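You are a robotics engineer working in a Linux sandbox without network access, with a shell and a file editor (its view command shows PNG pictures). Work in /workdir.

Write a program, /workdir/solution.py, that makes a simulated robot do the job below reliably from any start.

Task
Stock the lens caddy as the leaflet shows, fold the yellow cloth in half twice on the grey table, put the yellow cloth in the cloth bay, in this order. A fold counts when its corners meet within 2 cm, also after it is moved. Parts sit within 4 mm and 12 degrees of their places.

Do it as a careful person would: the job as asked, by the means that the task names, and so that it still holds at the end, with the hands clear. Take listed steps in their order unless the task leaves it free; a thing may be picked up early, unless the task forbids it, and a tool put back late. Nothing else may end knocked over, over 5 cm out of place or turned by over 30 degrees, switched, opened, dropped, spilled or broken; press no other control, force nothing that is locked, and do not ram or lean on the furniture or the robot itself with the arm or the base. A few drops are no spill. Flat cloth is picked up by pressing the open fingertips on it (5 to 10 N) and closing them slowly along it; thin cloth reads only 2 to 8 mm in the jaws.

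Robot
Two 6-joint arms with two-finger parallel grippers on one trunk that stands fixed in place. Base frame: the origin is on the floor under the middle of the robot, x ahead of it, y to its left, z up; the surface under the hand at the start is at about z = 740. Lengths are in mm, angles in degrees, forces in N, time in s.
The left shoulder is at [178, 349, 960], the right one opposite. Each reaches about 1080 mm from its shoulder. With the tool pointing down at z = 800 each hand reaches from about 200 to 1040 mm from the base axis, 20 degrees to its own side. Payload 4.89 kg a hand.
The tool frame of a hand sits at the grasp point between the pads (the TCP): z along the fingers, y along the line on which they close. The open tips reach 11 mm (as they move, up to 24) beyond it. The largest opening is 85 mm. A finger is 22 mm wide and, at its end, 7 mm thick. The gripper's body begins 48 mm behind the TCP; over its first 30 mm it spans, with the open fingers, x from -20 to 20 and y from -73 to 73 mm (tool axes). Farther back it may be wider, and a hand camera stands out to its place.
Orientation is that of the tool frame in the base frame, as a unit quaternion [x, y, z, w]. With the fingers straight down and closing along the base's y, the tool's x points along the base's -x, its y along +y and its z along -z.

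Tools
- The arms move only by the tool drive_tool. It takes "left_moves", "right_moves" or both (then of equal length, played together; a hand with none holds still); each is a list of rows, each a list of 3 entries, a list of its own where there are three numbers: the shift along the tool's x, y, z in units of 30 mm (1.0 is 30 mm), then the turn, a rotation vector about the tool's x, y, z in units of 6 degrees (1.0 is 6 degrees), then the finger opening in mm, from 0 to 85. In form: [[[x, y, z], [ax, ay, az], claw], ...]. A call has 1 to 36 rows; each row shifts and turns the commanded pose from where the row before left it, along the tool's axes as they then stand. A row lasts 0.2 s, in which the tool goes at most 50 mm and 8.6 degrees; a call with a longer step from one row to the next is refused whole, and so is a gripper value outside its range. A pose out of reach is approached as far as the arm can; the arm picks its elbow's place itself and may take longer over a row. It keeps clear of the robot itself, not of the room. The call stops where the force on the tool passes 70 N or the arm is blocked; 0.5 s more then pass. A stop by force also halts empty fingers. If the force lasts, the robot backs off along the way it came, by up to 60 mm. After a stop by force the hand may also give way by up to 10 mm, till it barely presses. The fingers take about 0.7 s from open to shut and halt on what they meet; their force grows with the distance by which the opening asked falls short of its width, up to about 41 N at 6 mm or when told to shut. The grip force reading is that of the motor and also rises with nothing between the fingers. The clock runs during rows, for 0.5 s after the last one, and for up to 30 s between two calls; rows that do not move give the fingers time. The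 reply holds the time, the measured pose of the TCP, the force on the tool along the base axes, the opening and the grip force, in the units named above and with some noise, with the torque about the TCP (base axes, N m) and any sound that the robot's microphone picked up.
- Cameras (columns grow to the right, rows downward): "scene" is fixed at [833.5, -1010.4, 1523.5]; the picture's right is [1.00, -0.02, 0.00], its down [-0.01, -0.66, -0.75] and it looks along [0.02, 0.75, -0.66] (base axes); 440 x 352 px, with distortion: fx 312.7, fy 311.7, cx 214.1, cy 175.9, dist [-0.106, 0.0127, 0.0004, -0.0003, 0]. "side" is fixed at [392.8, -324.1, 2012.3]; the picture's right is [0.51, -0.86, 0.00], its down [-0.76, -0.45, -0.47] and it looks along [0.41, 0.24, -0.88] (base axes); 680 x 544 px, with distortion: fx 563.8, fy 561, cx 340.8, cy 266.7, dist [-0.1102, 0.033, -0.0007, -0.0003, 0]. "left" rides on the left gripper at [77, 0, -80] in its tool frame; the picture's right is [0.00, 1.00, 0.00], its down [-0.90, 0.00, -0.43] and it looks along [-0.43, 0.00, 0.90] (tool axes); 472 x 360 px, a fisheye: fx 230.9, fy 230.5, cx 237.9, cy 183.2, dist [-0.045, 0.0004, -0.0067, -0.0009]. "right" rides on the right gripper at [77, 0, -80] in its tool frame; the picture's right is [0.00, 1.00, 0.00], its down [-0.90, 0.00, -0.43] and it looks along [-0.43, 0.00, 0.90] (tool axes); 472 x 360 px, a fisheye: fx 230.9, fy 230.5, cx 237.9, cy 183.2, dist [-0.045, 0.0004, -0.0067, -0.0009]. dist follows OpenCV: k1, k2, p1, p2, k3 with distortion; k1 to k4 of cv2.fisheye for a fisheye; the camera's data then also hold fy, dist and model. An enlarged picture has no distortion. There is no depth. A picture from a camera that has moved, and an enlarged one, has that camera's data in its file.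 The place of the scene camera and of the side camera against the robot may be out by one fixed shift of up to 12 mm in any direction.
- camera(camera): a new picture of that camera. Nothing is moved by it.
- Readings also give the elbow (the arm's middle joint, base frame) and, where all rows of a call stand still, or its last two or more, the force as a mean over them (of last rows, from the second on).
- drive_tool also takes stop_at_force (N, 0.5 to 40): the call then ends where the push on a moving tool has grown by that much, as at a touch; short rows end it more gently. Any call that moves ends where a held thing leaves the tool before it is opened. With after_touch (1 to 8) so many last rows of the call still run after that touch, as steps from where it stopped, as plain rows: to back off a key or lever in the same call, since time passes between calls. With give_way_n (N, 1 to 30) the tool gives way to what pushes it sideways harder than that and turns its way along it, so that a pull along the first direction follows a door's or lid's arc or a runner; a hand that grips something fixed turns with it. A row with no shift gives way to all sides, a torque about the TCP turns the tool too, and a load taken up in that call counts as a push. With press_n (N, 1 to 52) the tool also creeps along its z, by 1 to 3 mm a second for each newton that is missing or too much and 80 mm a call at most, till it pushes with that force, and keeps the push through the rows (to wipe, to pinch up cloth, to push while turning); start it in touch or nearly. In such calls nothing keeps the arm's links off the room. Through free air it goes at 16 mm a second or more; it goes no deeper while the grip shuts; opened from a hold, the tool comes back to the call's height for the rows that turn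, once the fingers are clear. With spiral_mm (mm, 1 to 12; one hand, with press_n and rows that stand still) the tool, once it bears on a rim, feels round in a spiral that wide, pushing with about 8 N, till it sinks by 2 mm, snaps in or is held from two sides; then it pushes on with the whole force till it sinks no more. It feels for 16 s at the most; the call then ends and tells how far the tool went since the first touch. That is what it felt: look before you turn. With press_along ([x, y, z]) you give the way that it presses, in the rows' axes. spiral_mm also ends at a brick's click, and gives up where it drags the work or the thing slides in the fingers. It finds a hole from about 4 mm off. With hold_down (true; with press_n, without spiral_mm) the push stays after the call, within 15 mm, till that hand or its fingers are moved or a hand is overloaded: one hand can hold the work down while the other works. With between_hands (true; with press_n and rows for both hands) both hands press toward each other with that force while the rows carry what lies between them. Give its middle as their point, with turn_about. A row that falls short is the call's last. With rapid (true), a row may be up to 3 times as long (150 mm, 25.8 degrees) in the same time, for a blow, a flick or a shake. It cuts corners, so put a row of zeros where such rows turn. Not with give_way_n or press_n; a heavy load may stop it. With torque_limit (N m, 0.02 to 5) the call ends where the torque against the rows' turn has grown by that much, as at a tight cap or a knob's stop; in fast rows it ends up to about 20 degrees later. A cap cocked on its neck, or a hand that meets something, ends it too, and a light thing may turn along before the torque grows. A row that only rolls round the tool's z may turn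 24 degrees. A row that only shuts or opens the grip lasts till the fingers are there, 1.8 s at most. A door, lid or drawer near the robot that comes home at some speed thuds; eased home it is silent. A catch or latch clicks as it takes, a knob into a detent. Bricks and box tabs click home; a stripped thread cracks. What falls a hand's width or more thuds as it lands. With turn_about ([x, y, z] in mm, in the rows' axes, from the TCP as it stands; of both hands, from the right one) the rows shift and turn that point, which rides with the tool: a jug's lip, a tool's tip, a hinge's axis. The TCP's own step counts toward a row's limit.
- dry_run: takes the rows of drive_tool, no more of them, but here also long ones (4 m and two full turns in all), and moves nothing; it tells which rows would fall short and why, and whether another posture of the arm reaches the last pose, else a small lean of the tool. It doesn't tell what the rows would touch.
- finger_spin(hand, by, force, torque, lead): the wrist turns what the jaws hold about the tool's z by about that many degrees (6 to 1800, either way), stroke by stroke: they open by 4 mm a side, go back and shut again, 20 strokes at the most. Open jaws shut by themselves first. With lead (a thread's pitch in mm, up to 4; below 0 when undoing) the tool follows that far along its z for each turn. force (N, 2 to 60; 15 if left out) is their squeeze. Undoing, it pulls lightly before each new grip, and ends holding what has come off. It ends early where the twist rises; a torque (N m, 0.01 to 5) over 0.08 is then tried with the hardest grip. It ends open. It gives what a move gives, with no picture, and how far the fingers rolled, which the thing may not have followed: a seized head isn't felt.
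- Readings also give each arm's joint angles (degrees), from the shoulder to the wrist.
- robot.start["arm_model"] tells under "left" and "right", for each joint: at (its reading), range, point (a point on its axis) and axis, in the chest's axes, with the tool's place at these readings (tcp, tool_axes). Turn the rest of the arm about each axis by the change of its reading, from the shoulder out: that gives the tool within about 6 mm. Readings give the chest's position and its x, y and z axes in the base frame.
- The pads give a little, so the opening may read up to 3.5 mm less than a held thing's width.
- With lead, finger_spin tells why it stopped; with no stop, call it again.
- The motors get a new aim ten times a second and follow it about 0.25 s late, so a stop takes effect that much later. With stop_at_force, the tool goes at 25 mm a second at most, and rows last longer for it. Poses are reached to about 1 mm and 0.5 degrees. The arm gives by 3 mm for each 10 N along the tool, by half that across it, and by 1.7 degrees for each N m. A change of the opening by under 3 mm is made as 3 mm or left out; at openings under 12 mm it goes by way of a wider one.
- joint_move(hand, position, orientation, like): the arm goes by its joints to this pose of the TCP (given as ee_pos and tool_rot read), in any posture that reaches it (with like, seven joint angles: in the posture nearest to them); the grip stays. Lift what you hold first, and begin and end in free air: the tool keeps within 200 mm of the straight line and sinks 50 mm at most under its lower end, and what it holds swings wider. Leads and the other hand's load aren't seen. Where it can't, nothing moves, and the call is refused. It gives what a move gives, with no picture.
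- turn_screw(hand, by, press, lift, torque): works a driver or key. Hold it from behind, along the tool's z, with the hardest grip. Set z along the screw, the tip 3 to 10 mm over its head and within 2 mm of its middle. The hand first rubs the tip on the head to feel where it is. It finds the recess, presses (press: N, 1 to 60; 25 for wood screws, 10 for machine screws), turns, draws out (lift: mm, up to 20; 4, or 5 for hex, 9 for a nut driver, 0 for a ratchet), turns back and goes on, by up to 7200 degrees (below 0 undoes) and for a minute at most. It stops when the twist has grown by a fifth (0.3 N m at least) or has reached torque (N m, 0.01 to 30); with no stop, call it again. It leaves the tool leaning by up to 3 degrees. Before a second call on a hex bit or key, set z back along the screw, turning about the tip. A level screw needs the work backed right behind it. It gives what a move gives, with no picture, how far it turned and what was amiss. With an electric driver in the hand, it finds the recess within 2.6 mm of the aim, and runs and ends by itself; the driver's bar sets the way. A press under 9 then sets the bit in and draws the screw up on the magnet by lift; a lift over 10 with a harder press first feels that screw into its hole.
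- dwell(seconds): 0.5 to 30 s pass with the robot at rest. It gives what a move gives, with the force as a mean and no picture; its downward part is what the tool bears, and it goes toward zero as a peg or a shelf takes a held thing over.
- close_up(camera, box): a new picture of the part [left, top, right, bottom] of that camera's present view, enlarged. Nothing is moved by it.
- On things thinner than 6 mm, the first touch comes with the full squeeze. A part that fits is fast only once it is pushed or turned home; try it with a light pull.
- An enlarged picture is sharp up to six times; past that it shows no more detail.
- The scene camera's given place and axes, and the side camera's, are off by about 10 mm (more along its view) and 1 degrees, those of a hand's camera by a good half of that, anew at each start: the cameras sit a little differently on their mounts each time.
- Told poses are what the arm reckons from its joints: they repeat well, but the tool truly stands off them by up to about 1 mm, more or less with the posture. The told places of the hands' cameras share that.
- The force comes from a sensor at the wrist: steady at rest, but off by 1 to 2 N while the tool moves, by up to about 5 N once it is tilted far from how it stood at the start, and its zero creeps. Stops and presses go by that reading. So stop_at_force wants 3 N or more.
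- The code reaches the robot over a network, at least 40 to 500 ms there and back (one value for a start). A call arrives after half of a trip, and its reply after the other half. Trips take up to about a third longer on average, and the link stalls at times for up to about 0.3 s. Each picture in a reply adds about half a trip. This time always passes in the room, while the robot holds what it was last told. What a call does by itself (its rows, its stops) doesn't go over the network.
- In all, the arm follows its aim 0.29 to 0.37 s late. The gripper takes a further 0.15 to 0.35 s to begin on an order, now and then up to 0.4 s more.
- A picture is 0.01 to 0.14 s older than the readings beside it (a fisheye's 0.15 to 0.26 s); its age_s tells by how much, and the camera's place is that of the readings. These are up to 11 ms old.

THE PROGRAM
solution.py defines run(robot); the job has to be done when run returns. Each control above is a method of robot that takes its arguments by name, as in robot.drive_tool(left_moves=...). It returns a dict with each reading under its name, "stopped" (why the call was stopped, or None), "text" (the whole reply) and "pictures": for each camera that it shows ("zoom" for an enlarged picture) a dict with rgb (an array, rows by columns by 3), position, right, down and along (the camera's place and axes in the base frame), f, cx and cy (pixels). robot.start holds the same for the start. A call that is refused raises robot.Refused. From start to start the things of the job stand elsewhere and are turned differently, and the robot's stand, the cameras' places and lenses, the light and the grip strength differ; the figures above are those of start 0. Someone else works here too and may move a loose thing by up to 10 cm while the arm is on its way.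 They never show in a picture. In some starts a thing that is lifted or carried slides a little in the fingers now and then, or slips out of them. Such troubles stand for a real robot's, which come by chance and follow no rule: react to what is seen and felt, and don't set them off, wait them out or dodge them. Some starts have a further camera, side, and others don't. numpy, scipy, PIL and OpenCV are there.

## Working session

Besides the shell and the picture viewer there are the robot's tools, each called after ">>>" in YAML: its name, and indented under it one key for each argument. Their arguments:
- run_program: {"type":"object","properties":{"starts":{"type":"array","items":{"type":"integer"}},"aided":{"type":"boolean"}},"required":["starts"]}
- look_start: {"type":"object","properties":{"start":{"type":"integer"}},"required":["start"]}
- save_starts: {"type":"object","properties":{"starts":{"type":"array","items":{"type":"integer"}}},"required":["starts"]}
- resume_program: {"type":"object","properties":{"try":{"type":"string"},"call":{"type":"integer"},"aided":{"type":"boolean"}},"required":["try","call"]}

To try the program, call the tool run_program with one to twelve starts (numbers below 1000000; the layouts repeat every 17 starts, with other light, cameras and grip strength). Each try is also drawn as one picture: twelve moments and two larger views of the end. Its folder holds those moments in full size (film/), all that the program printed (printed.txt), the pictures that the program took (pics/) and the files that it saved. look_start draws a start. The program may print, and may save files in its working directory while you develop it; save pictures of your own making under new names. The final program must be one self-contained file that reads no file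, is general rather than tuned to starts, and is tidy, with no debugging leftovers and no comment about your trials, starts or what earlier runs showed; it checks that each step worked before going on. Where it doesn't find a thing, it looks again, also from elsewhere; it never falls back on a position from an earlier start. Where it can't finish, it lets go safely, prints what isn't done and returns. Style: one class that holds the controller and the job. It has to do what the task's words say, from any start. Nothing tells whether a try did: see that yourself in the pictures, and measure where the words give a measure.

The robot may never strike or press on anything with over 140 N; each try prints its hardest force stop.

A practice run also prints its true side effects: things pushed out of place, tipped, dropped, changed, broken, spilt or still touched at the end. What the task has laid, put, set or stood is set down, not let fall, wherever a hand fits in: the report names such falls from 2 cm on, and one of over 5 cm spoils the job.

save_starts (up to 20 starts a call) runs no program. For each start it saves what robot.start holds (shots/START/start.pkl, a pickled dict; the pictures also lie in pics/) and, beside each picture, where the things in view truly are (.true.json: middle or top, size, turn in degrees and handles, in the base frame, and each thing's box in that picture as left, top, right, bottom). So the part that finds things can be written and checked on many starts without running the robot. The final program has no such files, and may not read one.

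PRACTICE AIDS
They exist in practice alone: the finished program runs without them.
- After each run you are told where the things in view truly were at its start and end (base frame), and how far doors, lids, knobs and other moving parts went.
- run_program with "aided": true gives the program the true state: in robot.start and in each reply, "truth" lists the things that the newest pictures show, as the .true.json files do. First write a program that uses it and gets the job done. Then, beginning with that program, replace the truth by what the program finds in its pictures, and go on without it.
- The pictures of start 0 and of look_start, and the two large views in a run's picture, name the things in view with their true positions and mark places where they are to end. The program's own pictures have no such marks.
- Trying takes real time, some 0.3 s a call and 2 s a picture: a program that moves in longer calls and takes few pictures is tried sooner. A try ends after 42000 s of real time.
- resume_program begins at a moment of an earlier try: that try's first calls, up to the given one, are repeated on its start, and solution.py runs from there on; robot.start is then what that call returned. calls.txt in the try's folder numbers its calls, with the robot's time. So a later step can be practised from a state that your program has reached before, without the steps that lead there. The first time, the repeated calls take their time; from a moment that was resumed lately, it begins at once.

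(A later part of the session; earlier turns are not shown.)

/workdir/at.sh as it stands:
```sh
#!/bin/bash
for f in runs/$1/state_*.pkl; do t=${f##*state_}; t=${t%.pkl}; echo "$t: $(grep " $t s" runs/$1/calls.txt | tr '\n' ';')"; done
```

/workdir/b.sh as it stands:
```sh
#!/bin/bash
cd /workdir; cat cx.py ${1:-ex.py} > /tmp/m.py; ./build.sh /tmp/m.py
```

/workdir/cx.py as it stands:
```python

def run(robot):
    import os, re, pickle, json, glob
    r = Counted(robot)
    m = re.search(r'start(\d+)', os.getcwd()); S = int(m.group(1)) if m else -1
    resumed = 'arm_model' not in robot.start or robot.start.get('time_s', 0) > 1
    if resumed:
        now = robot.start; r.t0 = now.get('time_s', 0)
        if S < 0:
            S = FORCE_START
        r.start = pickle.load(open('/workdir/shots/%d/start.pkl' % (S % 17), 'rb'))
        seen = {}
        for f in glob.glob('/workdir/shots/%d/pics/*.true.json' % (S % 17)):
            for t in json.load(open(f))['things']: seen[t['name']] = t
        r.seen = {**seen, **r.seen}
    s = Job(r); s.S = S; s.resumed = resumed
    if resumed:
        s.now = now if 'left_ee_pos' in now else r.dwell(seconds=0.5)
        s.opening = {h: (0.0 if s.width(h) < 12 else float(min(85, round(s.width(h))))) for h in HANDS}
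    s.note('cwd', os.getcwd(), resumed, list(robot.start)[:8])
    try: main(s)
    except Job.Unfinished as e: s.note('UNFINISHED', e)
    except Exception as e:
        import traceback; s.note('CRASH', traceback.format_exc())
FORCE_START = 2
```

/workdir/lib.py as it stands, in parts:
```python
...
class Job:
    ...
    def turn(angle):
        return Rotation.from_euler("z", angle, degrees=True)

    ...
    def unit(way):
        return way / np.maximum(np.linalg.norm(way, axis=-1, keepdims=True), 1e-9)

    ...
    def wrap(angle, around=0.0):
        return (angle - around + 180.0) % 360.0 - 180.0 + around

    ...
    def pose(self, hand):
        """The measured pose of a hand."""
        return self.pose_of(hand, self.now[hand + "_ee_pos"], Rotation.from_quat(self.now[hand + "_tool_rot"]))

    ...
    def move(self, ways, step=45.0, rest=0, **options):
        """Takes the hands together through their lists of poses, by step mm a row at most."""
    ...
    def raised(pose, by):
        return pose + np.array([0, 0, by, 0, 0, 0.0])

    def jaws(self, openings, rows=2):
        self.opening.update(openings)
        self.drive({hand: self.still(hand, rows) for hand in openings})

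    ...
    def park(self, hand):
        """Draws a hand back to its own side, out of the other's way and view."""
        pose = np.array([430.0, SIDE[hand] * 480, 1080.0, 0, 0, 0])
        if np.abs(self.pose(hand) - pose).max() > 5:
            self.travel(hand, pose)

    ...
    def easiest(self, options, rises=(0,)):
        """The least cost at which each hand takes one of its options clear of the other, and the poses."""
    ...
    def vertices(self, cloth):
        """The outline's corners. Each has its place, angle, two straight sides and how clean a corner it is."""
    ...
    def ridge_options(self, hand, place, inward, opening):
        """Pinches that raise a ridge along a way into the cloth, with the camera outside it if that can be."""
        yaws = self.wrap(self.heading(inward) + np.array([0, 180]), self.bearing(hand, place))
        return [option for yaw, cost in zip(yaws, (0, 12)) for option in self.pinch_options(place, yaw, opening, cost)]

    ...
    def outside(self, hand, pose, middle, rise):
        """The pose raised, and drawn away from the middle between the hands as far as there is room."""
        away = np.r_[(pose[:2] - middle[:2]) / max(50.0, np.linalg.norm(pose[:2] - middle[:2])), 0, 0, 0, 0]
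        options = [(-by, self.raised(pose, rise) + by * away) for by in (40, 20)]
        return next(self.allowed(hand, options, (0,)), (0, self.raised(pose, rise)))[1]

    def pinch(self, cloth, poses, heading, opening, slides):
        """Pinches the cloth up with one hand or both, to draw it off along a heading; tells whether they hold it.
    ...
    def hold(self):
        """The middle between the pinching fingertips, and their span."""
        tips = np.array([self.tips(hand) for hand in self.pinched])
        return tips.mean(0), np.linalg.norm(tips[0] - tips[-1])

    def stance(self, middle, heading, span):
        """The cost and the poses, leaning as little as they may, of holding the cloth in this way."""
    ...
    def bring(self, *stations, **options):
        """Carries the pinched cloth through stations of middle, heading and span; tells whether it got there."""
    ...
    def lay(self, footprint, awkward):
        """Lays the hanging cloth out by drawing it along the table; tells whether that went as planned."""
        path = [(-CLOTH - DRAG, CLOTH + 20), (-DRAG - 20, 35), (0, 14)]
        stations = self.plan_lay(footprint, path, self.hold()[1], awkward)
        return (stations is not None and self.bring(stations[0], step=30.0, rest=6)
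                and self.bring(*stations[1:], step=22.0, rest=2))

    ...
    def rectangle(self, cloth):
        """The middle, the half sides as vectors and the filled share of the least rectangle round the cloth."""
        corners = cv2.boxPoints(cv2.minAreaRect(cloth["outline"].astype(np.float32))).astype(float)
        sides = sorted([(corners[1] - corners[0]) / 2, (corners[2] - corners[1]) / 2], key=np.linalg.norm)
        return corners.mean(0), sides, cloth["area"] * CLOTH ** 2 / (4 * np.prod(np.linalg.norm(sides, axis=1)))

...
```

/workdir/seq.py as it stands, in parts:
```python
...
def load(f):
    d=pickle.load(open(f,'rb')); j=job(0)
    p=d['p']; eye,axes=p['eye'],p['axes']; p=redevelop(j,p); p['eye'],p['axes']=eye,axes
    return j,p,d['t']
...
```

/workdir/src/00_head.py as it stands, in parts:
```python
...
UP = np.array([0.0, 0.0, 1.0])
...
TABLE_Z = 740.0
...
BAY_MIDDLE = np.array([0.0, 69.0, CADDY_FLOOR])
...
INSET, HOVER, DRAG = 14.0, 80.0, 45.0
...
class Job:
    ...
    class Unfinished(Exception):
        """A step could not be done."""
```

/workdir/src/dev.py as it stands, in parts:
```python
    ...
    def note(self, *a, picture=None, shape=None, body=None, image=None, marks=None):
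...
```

```bash
cd /workdir
cat > e10.py <<'EOF'
def halve(s, cloth, places, line, opening, half, drag=30, sign=1, tag=''):
    mid = np.mean(list(places.values()), 0)
    inward = {h: (s.unit(mid - p) if len(places) > 1 else line) for h, p in places.items()}
    cost, poses = s.easiest({h: s.ridge_options(h, p, inward[h], opening) for h, p in places.items()}, (0, HOVER))
    heading = s.heading(line) - 90 * sign; way = s.turn(heading).apply([1, 0, 0])
    s.note('poses', cost, *poses.values(), 'heading', heading)
    if not s.pinch(cloth, poses, heading, opening, {h: np.zeros(2) for h in poses}): raise s.Unfinished('pinch')
    s.dev_o = np.r_[mid, 740]; s.rel('taken'); m, span = s.hold(); m[2] = TABLE_Z
    L = half - opening / 2
    s.bring((m + (L + 25) * UP, heading, span), step=14.0, rest=3); s.rel('hang'); s.shot(tag + 'hang', s.hold()[0] - 50 * UP, 300, ('scene',))
    end = m + L / 2 * way
    s.bring((end - (L + drag + 20) * way + (L + 20) * UP, heading, span), step=14.0, rest=4); s.rel('back'); s.save()
    s.bring((end - 25 * way + 30 * UP, heading, span), (end + 12 * UP, heading, span), step=12.0, rest=2); s.rel('laid'); s.shot(tag + 'laid', s.hold()[0] - 40 * way, 260)
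    s.jaws({h: 30.0 for h in poses}, 5); s.rel('opened')
    s.move({h: [s.raised(s.pose(h), 45)] for h in poses}, step=10.0, rest=2); s.rel('off'); s.shot(tag + 'off', end - 40 * way, 260); s.pinched = {}
    s.move({h: [s.outside(h, s.pose(h), m, 40)] for h in poses}, step=25.0)
def main(s):
    s.load(); s.unshifted = lambda *a: True
    cloth, q = s.view('1')
    mid, (short, long_), fill = s.rectangle(cloth); s.note('rect', mid, short, long_, fill, 'true mid of corners', q.mean(0))
    halve(s, cloth, {'right': mid}, s.unit(short), 60.0, np.linalg.norm(long_))
    cloth, q = s.view('2'); s.save()
EOF
./b.sh e10.py; cat build.sh lg.sh v.py; python3 - <<'EOF'
import json,glob
for t in json.load(open(glob.glob('/workdir/shots/1/pics/*scene*.true.json')[0]))['things']:
    if 'cloth' in t['name']: print(t)
EOF
```

```text
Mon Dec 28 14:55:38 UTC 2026
#!/bin/bash
# dev build: ./build.sh main.py
cd /workdir; cat src/[0-9]*.py src/dev.py > lib.py; cat lib.py $1 > solution.py; python3 -m py_compile solution.py && date
#!/bin/bash
# lg.sh run pattern [width]
for d in /workdir/runs/$1_start*; do echo "== ${d##*/}"; grep -E "$2" $d/log.txt | cut -c14-${3:-150} | sed 's/  */ /g'; done
# v.py RUN_startS cols size : cloth tiles + jpgs in order
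from seq import *
d='runs/'+sys.argv[1]; cols=int(sys.argv[2]); T=int(sys.argv[3]); pat=sys.argv[4] if len(sys.argv)>4 else ''
ts=tiles(d,T,380); fs=sorted(glob.glob(d+'/k*_cloth.pkl')); items=[(os.path.basename(f)[1:4],t) for f,t in zip(fs,ts)]
for f in sorted(glob.glob(d+'/n*.jpg')):
    if not re.search(pat,os.path.basename(f)): continue
    im=cv2.imread(f)[...,::-1]; k=T/max(im.shape); im=cv2.resize(im,None,fx=k,fy=k,interpolation=cv2.INTER_CUBIC)
    cv2.putText(im,os.path.basename(f)[1:-4],(3,13),0,.45,(255,0,0),1,cv2.LINE_AA); items.append((os.path.basename(f)[1:4],im))
grid([i for _,i in sorted(items,key=lambda x:x[0])],cols)
{'name': 'yellow cloth', 'centre': [609.0, -263.0, 754.0], 'corners': [[617.0, -139.0, 742.0], [603.0, -393.0, 745.0], [660.0, -372.0, 741.0], [644.0, -160.0, 746.0]], 'top_z': 779.0, 'own_corners': [[617.0, -139.0, 742.0], [644.0, -228.0, 741.0], [660.0, -372.0, 741.0], [596.0, -252.0, 778.0]], 'lies_open': 0.21, 'box': [175, 185, 235, 225]}
{'name': 'cloth bay', 'top': [813.0, 98.0, 744.0], 'size': [174.0, 170.0], 'yaw': -105.0}
```

>>> resume_program:
  try: "034_start1"
  call: 166
  aided: true

```text
start 1: the program ran to its end; ended at 436 s after 25 calls; force stops 0; side effects: none; picture: runs/036_start1/film.png
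truly, at the start (base frame, mm): lens caddy middle [747.0, 116.0, 754.0], turned -105.0 degrees; spare lens middle [621.0, 337.0, 761.0], turned -152.0 degrees; air blower middle [508.0, 126.0, 789.0], turned -51.0 degrees; wipes tin middle [744.0, 332.0, 768.0], turned -39.0 degrees; lens fluid bottle middle [516.0, 258.0, 780.0], turned 106.0 degrees; swab tube middle [533.0, 204.0, 778.0], turned -127.0 degrees; lens brush middle [687.0, 280.0, 778.0], turned 57.0 degrees; inspection torch middle [868.0, 274.0, 777.0], turned -145.0 degrees; yellow cloth middle [609.0, -263.0, 754.0], its own corners [[617.0, -139.0, 742.0], [644.0, -228.0, 741.0], [660.0, -372.0, 741.0], [596.0, -252.0, 778.0]], 21% lying open; grey table top [699.0, -155.0, 740.0], turned -90.0 degrees; cloth bay top [813.0, 98.0, 744.0], turned -105.0 degrees
truly, at the end (base frame, mm): lens caddy middle [747.0, 116.0, 754.0], turned -105.0 degrees; spare lens middle [621.0, 337.0, 761.0], turned -152.0 degrees; air blower middle [508.0, 126.0, 789.0], turned -51.0 degrees; wipes tin middle [744.0, 332.0, 768.0], turned -39.0 degrees; lens fluid bottle middle [516.0, 258.0, 780.0], turned 106.0 degrees; swab tube middle [533.0, 204.0, 778.0], turned -127.0 degrees; lens brush middle [687.0, 280.0, 778.0], turned 57.0 degrees; inspection torch middle [868.0, 274.0, 777.0], turned -145.0 degrees; yellow cloth middle [691.0, -122.0, 748.0], its own corners [[607.0, -119.0, 741.0], [623.0, -118.0, 740.0], [607.0, -117.0, 743.0], [607.0, -112.0, 742.0]], 25% lying open; grey table top [699.0, -155.0, 740.0], turned -90.0 degrees; cloth bay top [813.0, 98.0, 744.0], turned -105.0 degrees
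```

```bash
cd /workdir && cut -c1-330 runs/036_start1/log.txt; python3 v.py 036_start1 3 520
```

```text
    0  391.0 c0  cwd /workdir/runs/036_start1 True ['stopped', 'text', 'time_s', 'left_ee_pos', 'left_tool_rot', 'left_force', 'left_mean force', 'left_moment']
    0  391.0 c0  LOADED /workdir/runs/034_start1/state_391.0.pkl
    6  392.8 c3  CL STATE 1 [[732, -244, 741], [731, -241, 742], [556, -78, 743], [550, -64, 743]] 770.00 0.47 sides [256.0,3.0,239.0,15.0] diag [242.0,253.0]
    6  392.8 c3  rect [679.8,-111.9] [44.5,44.5] [92.2,-92.2] 0.94 true mid of corners [642.2,-156.8,742.2]
    6  392.8 c3  poses 0.00 [679.8,-111.9,760.1,45.0,0.0,0.0] heading -45.00
   89  410.7 c8  pinched right [680.6,-111.7,765.2,45.2,0.4,-0.3] [0.8,0.2,5.1] 2.50
  102  411.9 c9  taken along [102.7,99.9,-83.9,-98.1] across [-57.2,-54.4,-62.9,-57.2] z [1.0,2.0,3.0,3.0] l [-595.7,339.6,40.3] F [-0.8,0.0,0.6] M -0.163 r [0.4,36.6,2.5] F [0.0,0.1,-0.2] M 0.000
  131  415.1 c10  hang along [13.6,14.3,-0.5,0.2] across [-54.4,-52.3,-58.6,-55.1] z [22.0,24.0,32.0,24.0] l [-595.6,339.7,40.3] F [-0.7,0.0,0.5] M -0.134 r [0.1,150.6,2.5] F [-0.1,-0.1,0.4] M -0.035
  133  415.1 c11 n002 hang_scene
  160  418.6 c12  back along [-86.1,-86.1,-103.0,-102.3] across [-53.7,-50.9,-57.9,-54.4] z [15.0,17.0,25.0,17.0] l [-595.6,339.7,40.3] F [-0.6,-0.1,0.6] M -0.106 r [-99.3,143.9,2.5] F [0.2,0.1,0.2] M 0.049
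  168  419.7 c13  SAVED
  205  424.1 c14  laid along [-46.5,-35.9,-47.9,-52.1] across [-56.5,-44.5,-55.1,-50.9] z [1.0,0.0,3.0,2.0] l [-595.6,339.6,40.3] F [-0.8,-0.1,0.5] M -0.148 r [50.6,36.6,2.5] F [-0.8,-0.5,0.5] M -0.099
  207  424.1 c15 n003 laid_scene
  210  424.1 c16 n004 laid_side
  231  426.8 c17  opened along [-46.5,-36.6,-47.9,-52.1] across [-56.5,-45.2,-55.1,-50.9] z [1.0,0.0,3.0,2.0] l [-595.7,339.6,40.3] F [-0.8,0.1,0.7] M -0.141 r [50.6,36.6,30.2] F [-0.4,0.0,0.2] M -0.085
  241  429.0 c18  off along [-46.5,-35.9,-47.9,-51.4] across [-56.5,-44.5,-55.1,-51.6] z [1.0,0.0,3.0,2.0] l [-595.7,339.6,40.3] F [-0.7,0.0,0.7] M -0.120 r [50.3,81.6,30.2] F [-0.3,0.1,-0.1] M -0.057
  242  429.0 c19 n005 off_scene
  244  429.0 c20 n006 off_side
  256  433.9 c24  CL STATE 2 [[607, -119, 741], [623, -118, 740], [607, -117, 743], [607, -112, 742]] 767.00 0.25 sides [7.0,16.0,16.0,5.0] diag [3.0,17.0]
  258  435.8 c25  SAVED
```

View /tmp/a.png

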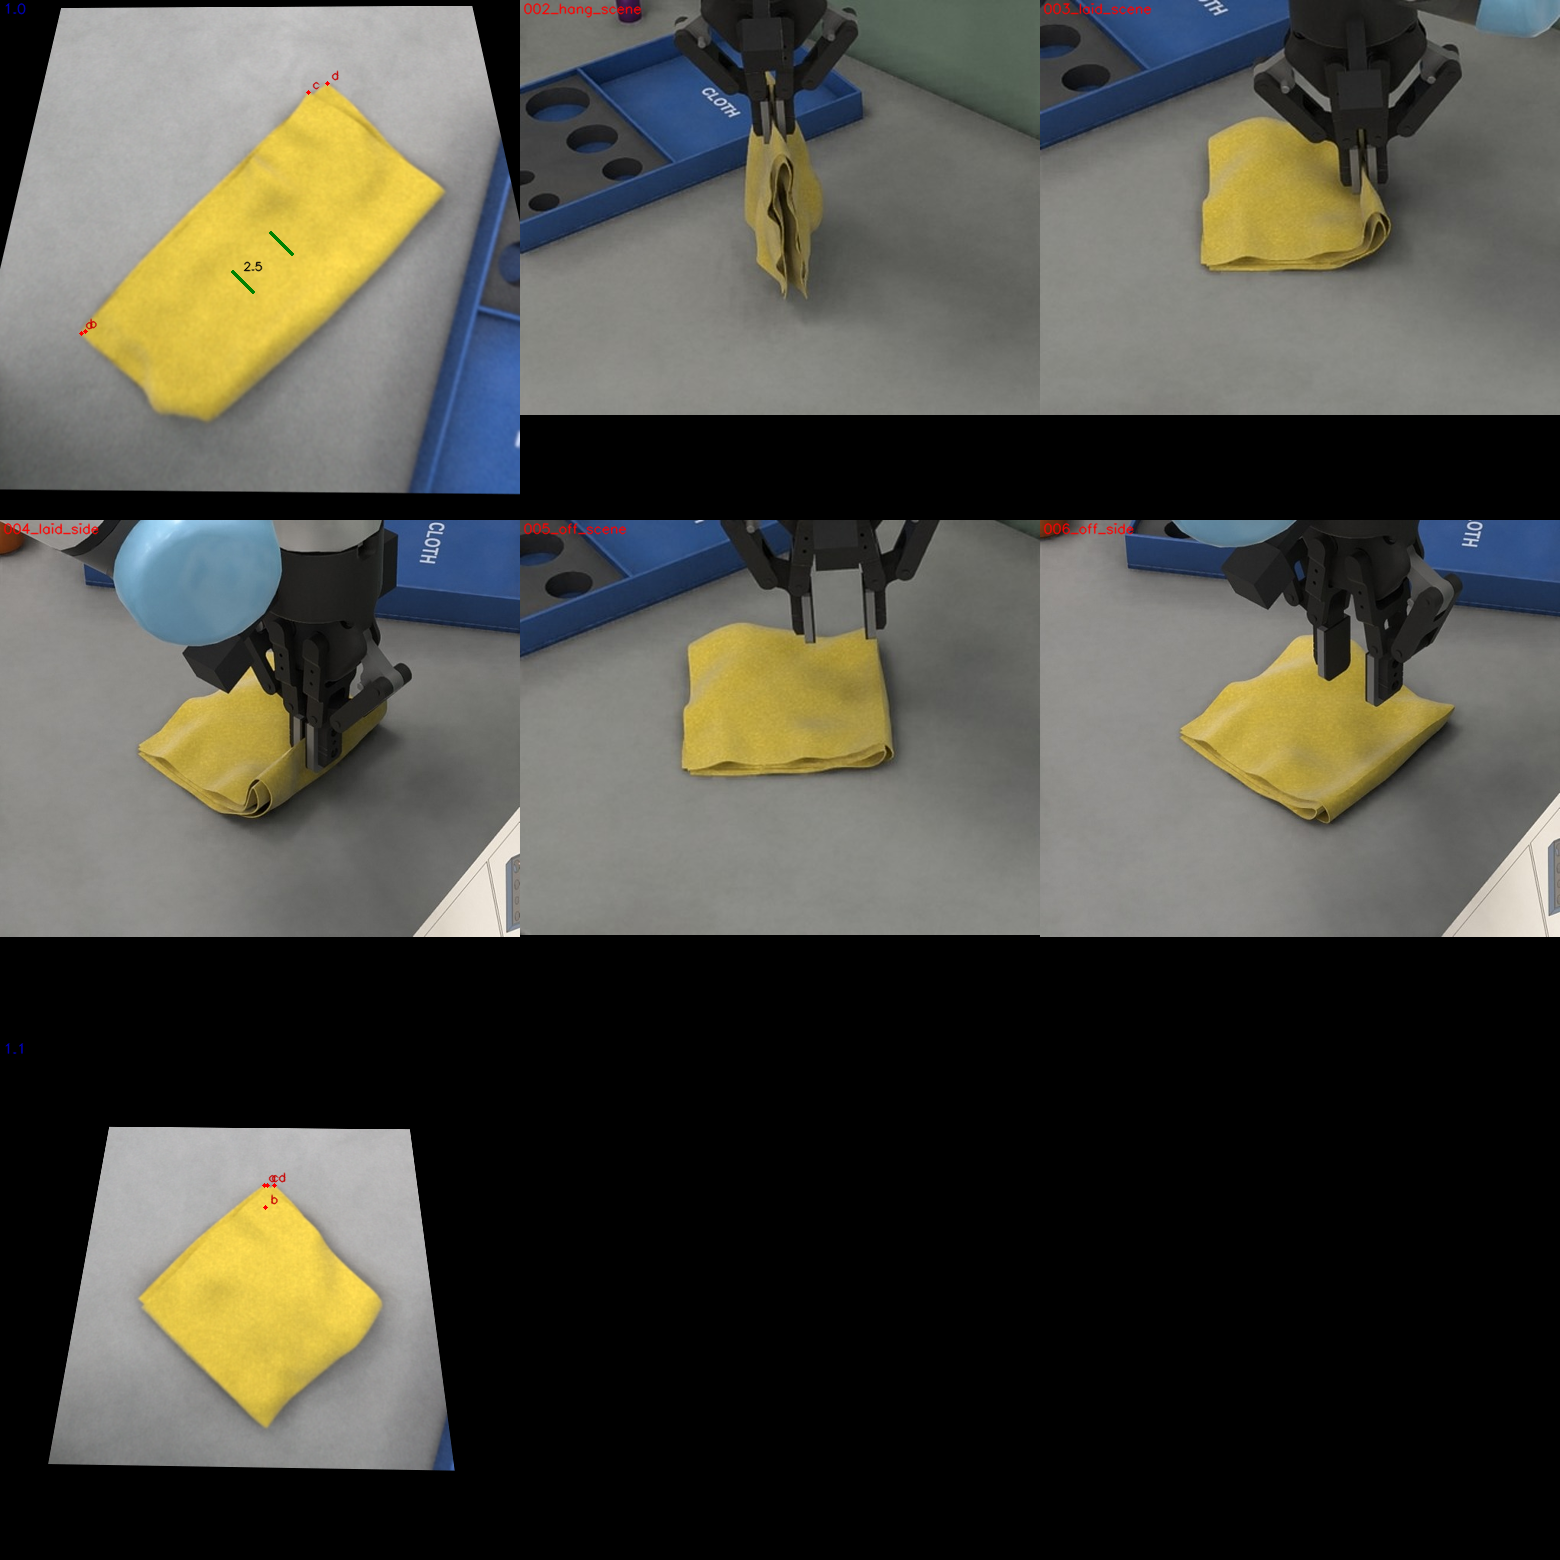

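```bash
cd /workdir
cat > e10.py <<'EOF'
def halve(s, cloth, places, line, opening, half, drag=30, sign=1, tag=''):
    mid = np.mean(list(places.values()), 0)
    inward = {h: (s.unit(mid - p) if len(places) > 1 else line) for h, p in places.items()}
    cost, poses = s.easiest({h: s.ridge_options(h, p, inward[h], opening) for h, p in places.items()}, (0, HOVER))
    heading = s.heading(line) - 90 * sign; way = s.turn(heading).apply([1, 0, 0])
    s.note('poses', cost, *poses.values(), 'heading', heading)
    if not s.pinch(cloth, poses, heading, opening, {h: np.zeros(2) for h in poses}): raise s.Unfinished('pinch')
    s.dev_o = np.r_[mid, 740]; s.rel('taken'); m, span = s.hold(); m[2] = TABLE_Z
    L = half - opening / 2
    s.bring((m + (L + 25) * UP, heading, span), step=14.0, rest=3); s.rel('hang'); s.shot(tag + 'hang', s.hold()[0] - 50 * UP, 340, ('scene',))
    end = m + L / 2 * way
    s.bring((end - (L + drag + 20) * way + (L + 20) * UP, heading, span), step=14.0, rest=4); s.rel('back'); s.save()
    s.bring((end - 25 * way + 30 * UP, heading, span), (end + 12 * UP, heading, span), step=12.0, rest=2); s.rel('laid'); s.shot(tag + 'laid', s.hold()[0] - 40 * way, 320, ('scene',))
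    release(s); s.rel('off')
    return heading
def release(s):
    hands = list(s.pinched); m = s.hold()[0]
    s.jaws({h: 30.0 for h in hands}, 5)
    s.move({h: [s.raised(s.pose(h), 45)] for h in hands}, step=10.0, rest=1); s.pinched = {}
    s.move({h: [s.outside(h, s.pose(h), m, 40)] for h in hands}, step=25.0)
def stow(s, cloth, heading, opening=55.0, hand='left'):
    mid, (a, b), fill = s.rectangle(cloth); s.note('rect', mid, a, b, fill)
    out = max((a, -a, b, -b), key=lambda v: s.unit(v) @ s.turn(heading).apply([1, 0, 0])[:2]); u = s.unit(out); heading = s.heading(u)
    cost, poses = s.easiest({hand: [(c - 12 * (i >= 11), p) for i, (c, p) in enumerate(s.ridge_options(hand, mid + out - (opening / 2 - 10) * u, np.array([-u[1], u[0]]), opening))]}, (0, HOVER))
    s.note('poses', cost, *poses.values())
    if not s.pinch(cloth, poses, heading, opening, {hand: -u}): raise s.Unfinished('pinch')
    s.dev_o = np.r_[mid, 740]; s.rel('taken'); m = s.hold()[0]; m[2] = TABLE_Z; s.shot('taken', m, 200)
    L = (m[:2] - mid + out) @ u
    s.bring((m + np.r_[-0.3 * L * u, 0.7 * L], heading, 0), (m + np.r_[-0.5 * L * u, L + 70], heading, 0), step=14.0, rest=3); s.rel('hang'); s.note('L', L); s.shot('hang', s.hold()[0] - 50 * UP, 260, ('scene',))
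    bay = s.caddy[0] + s.caddy[1].apply(BAY_MIDDLE); yaw = s.heading(s.caddy[1].apply([1, 0, 0])); plans = []
    for k in range(4):
        h = s.wrap(yaw + 90 * k, s.facing); way = s.turn(h).apply([1, 0, 0])
        st = [(bay + (x - 66) * way + z * UP, h, 0) for x, z in ((0, L + 60), (0, L + 14), (30, L - 10), (0.75 * L + 5, 0.45 * L), (L + 6, 12))]
        plans.append((sum(s.stance(*x)[0] for x in st) / 3 + abs(h - s.facing) / 20, h, st))
    _, h, st = min(plans, key=lambda p: p[0]); s.note('bay plans', [p[:2] for p in plans]); s.dev_o = bay
    s.bring(st[0], step=25.0, rest=5); s.rel('over'); s.save()
    s.bring(*st[1:], step=10.0, rest=2); s.rel('in'); s.shot('in', bay + 20 * UP, 260)
    release(s); s.rel('off'); s.park(hand); s.shot('end', bay, 260)
def main(s):
    s.load(); s.unshifted = lambda *a: True
    if not s.table is not None: s.dev_setup()
    cloth, q = s.view('0')
    mid, sides, fill = s.rectangle(cloth); V = [c['place'] for c in s.vertices(cloth)]
    near = lambda p: min(V, key=lambda v: np.linalg.norm(v - p))
    lo, sh = sorted(sides, key=lambda v: -abs(s.unit(v)[1])); lo = lo * np.sign(lo[1])
    ends = [(near(mid + k * lo + sh) + near(mid + k * lo - sh)) / 2 for k in (1, -1)]; line = s.unit(ends[0] - ends[1]); s.note('ends', *ends, 'rect', mid, lo, sh, fill)
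    halve(s, cloth, {'left': ends[0] - 22 * line, 'right': ends[1] + 22 * line}, line, 40.0, np.linalg.norm(sh), tag='1')
    cloth, q = s.view('1'); s.save()
    mid, (short, long_), fill = s.rectangle(cloth); s.note('rect', mid, short, long_, fill, 'true mid of corners', q.mean(0))
    h = halve(s, cloth, {'right': mid}, s.unit(short), 60.0, np.linalg.norm(long_), tag='2')
    cloth, q = s.view('2'); s.save()
    stow(s, cloth, h); s.cl('END')
EOF
./b.sh e10.py; ./at.sh 023_start1; ./at.sh 036_start1
```

```text
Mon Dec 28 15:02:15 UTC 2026
328.2: 131 328.2 s dwell;
369.6: 151 369.6 s dwell;
395.4: 163 395.4 s dwell;
419.7: 179 419.7 s dwell;
435.8: 191 435.8 s dwell;
```

>>> resume_program:
  try: "023_start1"
  call: 131
  aided: true

```text
start 1: the program ran to its end; ended at 471 s after 65 calls; force stops 0; side effects: none; picture: runs/037_start1/film.png
truly, at the start (base frame, mm): lens caddy middle [747.0, 116.0, 754.0], turned -105.0 degrees; spare lens middle [621.0, 337.0, 761.0], turned -152.0 degrees; air blower middle [508.0, 126.0, 789.0], turned -51.0 degrees; wipes tin middle [744.0, 332.0, 768.0], turned -39.0 degrees; lens fluid bottle middle [516.0, 258.0, 780.0], turned 106.0 degrees; swab tube middle [533.0, 204.0, 778.0], turned -127.0 degrees; lens brush middle [687.0, 280.0, 778.0], turned 57.0 degrees; inspection torch middle [868.0, 274.0, 777.0], turned -145.0 degrees; yellow cloth middle [609.0, -263.0, 754.0], its own corners [[617.0, -139.0, 742.0], [644.0, -228.0, 741.0], [660.0, -372.0, 741.0], [596.0, -252.0, 778.0]], 21% lying open; grey table top [699.0, -155.0, 740.0], turned -90.0 degrees; cloth bay top [813.0, 98.0, 744.0], turned -105.0 degrees
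truly, at the end (base frame, mm): lens caddy middle [747.0, 116.0, 754.0], turned -105.0 degrees; spare lens middle [621.0, 337.0, 761.0], turned -152.0 degrees; air blower middle [508.0, 126.0, 789.0], turned -51.0 degrees; wipes tin middle [744.0, 332.0, 768.0], turned -39.0 degrees; lens fluid bottle middle [516.0, 258.0, 780.0], turned 106.0 degrees; swab tube middle [533.0, 204.0, 778.0], turned -127.0 degrees; lens brush middle [687.0, 280.0, 778.0], turned 57.0 degrees; inspection torch middle [868.0, 274.0, 777.0], turned -145.0 degrees; yellow cloth middle [814.0, 89.0, 755.0], its own corners [[802.0, 163.0, 745.0], [769.0, 126.0, 745.0], [760.0, 172.0, 750.0], [773.0, 163.0, 746.0]], 23% lying open; grey table top [699.0, -155.0, 740.0], turned -90.0 degrees; cloth bay top [813.0, 98.0, 744.0], turned -105.0 degrees
```

```bash
cd /workdir && cut -c1-200 runs/037_start1/log.txt | grep -v ' n0'; python3 v.py 037_start1 4 440
```

```text
    0  328.2 c0  cwd /workdir/runs/037_start1 True ['stopped', 'text', 'time_s', 'left_ee_pos', 'left_tool_rot', 'left_force', 'left_mean force', 'left_moment']
    0  328.2 c0  LOADED /workdir/runs/023_start1/state_328.2.pkl
   11  331.6 c3  CL STATE 0 [[710, -277, 741], [475, -244, 741], [490, 0, 749], [729, -31, 741]] 753.00 0.89 sides [247.0,237.0,245.0,241.0] diag [354.0,331.0]
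   11  331.6 c3  ends [609.3,-16.7] [592.7,-260.5] rect [603.1,-141.4] [15.7,124.6] [127.1,-16.0] 0.91
   11  331.6 c3  poses 0.00 [607.8,-38.6,763.5,-93.9,0.0,0.0] [594.2,-238.6,763.5,86.1,0.0,0.0] heading -3.87
  160  362.9 c9  pinched left [607.7,-38.5,765.1,-93.6,-0.2,0.1] [-0.1,0.1,1.6] 2.20 right [595.2,-238.8,764.9,86.1,-0.3,-0.0] [1.0,-0.2,1.4] 2.20
  171  364.1 c10  taken along [96.5,-87.7,-108.7,109.7] across [-137.2,-125.6,125.5,112.3] z [1.0,1.0,6.0,1.0] l [-0.0,37.2,2.2] F [-0.5,0.4,0.1] M -0.115 r [1.0,36.9,2.2] F [-0.2,0.5,0.0] M -0.034
  195  367.3 c11  hang along [-25.9,-26.1,-11.4,-0.3] across [-135.5,-117.4,124.1,108.8] z [47.0,42.0,19.0,20.0] l [-0.5,157.0,2.2] F [-0.6,0.3,-0.1] M -0.134 r [0.0,157.8,2.2] F [-0.1,0.1,-0.1] M -0.
  221  370.8 c13  back along [-129.2,-132.5,-115.7,-101.7] across [-134.4,-115.6,125.1,110.0] z [41.0,36.0,15.0,16.0] l [-103.8,152.7,2.2] F [-0.0,0.7,0.0] M -0.037 r [-103.8,151.7,2.2] F [0.4,0.3,0.3
  231  371.9 c14  SAVED
  262  376.5 c15  laid along [-31.7,-39.7,-54.6,-47.6] across [-138.9,-124.4,126.2,110.6] z [2.0,1.0,7.0,1.0] l [54.2,36.9,2.2] F [-0.6,0.3,0.6] M -0.125 r [54.1,36.0,2.2] F [-0.4,-0.2,0.3] M -0.047
  284  382.6 c19  off along [-31.7,-41.7,-54.6,-47.6] across [-138.9,-124.5,126.2,110.6] z [2.0,1.0,7.0,1.0] l [54.0,121.1,29.9] F [-0.3,-0.2,0.4] M -0.068 r [54.8,121.4,29.9] F [-0.3,0.8,-0.2] M -0.0
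  300  390.6 c23  CL STATE 1 [[560, -275, 742], [551, -260, 741], [555, -9, 747], [561, -25, 741]] 773.00 0.46 sides [250.0,18.0,251.0,18.0] diag [266.0,235.0]
  302  392.5 c24  SAVED
  302  392.5 c24  rect [610.6,-146.5] [63.0,-3.9] [8.3,133.0] 0.90 true mid of corners [556.8,-142.2,742.8]
  302  392.5 c24  poses 0.00 [610.6,-146.5,760.1,-3.6,0.0,0.0] heading -93.58
  349  403.7 c29  pinched right [611.5,-146.4,765.1,-3.7,-0.0,0.1] [0.9,0.1,5.0] 2.50
  358  404.9 c30  taken along [110.4,87.8,-99.5,-93.1] across [-41.8,-50.3,-67.0,-56.6] z [2.0,1.0,7.0,2.0] l [-614.4,340.5,29.9] F [-0.3,-0.7,0.4] M -0.093 r [0.0,36.8,2.5] F [-0.2,0.1,-0.1] M -0.041
  386  408.1 c31  hang along [21.0,24.4,-39.7,-2.1] across [-38.4,-45.2,-77.3,-53.9] z [15.0,39.0,51.0,30.0] l [-614.4,340.5,29.9] F [-0.1,-0.7,0.8] M -0.062 r [-0.2,153.2,2.5] F [0.4,-0.5,-0.5] M 0.0
  414  411.5 c33  back along [-82.2,-77.8,-140.8,-107.3] across [-38.8,-45.6,-78.6,-54.4] z [9.0,33.0,45.0,24.0] l [-614.5,340.4,29.9] F [-0.4,-0.6,0.6] M -0.083 r [-101.8,147.0,2.5] F [0.4,-0.3,-0.2]
  422  412.7 c34  SAVED
  460  417.3 c35  laid along [-48.4,-5.9,-41.8,-42.0] across [-34.7,-57.1,-76.4,-56.4] z [1.0,1.0,6.0,1.0] l [-614.4,340.5,29.9] F [-0.1,-0.3,0.6] M -0.046 r [52.8,37.4,2.5] F [-0.6,-0.2,0.8] M -0.078
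  484  422.9 c39  off along [-48.4,-6.9,-42.8,-43.0] across [-34.7,-57.2,-76.5,-57.4] z [1.0,1.0,6.0,1.0] l [-614.4,340.4,29.9] F [-0.4,-0.7,0.6] M -0.083 r [52.7,122.1,30.2] F [0.3,-0.3,-0.3] M 0.043
  490  425.3 c42  CL STATE 2 [[579, -96, 741], [554, -136, 741], [537, -99, 746], [556, -100, 741]] 784.00 0.22 sides [23.0,47.0,41.0,20.0] diag [42.0,36.0]
  492  427.1 c43  SAVED
  492  427.1 c43  rect [606.8,-163.4] [66.7,1.7] [1.7,-67.3] 0.86
  492  427.1 c43  poses 0.00 [608.1,-213.2,761.1,1.4,0.0,0.0]
  544  443.5 c49  pinched left [608.1,-186.6,766.3,1.5,0.3,-0.2] [0.0,26.6,5.2] 2.50
  554  444.7 c50  taken along [-64.2,-21.7,-58.2,-57.8] across [-33.2,-54.3,-74.4,-56.4] z [1.0,1.0,7.0,1.0] l [22.7,38.2,2.5] F [-0.6,-0.3,0.5] M -0.102 r [312.7,339.8,85.3] F [0.2,-0.1,0.3] M 0.019
  589  449.2 c53  hang along [-30.1,-5.6,-57.0,-37.5] across [-27.1,-49.7,-65.4,-45.9] z [67.0,87.0,81.0,73.0] l [-23.1,184.3,2.5] F [-0.3,-0.5,0.1] M -0.072 r [312.7,339.8,85.3] F [-0.0,-0.3,0.3] M 0
  589  449.2 c53  L 90.05
  591  449.2 c54  bay plans [(np.float64(2.5824697660124065), np.float64(-104.67539893589607)), (np.float64(3.695308011765371), np.float64(-14.67539893589607)), (np.float64(68.0272196178621), np.float
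  643  454.7 c55  over along [-74.2,-54.0,-97.1,-80.8] across [-16.9,-42.6,-56.0,-35.2] z [52.0,69.0,61.0,56.0] l [-65.6,176.4,2.5] F [0.0,-0.8,0.8] M -0.006 r [656.3,339.8,85.3] F [-0.1,-0.3,0.4] M -
  656  455.9 c56  SAVED
  707  460.9 c57  in along [-60.0,-15.9,-57.4,-52.0] across [-27.7,-50.2,-69.4,-54.5] z [1.0,1.0,8.0,2.0] l [30.4,40.5,2.5] F [-0.6,-0.5,1.3] M -0.072 r [656.4,339.8,85.3] F [-0.0,-0.3,0.4] M 0.000
  744  466.7 c62  off along [-60.0,-15.9,-58.1,-52.7] across [-27.7,-50.2,-70.6,-55.7] z [1.0,1.0,6.0,2.0] l [31.4,125.2,30.2] F [-0.3,-0.4,0.3] M -0.050 r [656.4,339.8,85.3] F [0.0,-0.5,0.4] M 0.020
  753  470.7 c65  CL END [[802, 163, 745], [769, 126, 745], [760, 172, 750], [773, 163, 746]] 781.00 0.23 sides [29.0,50.0,47.0,16.0] diag [43.0,37.0]
```

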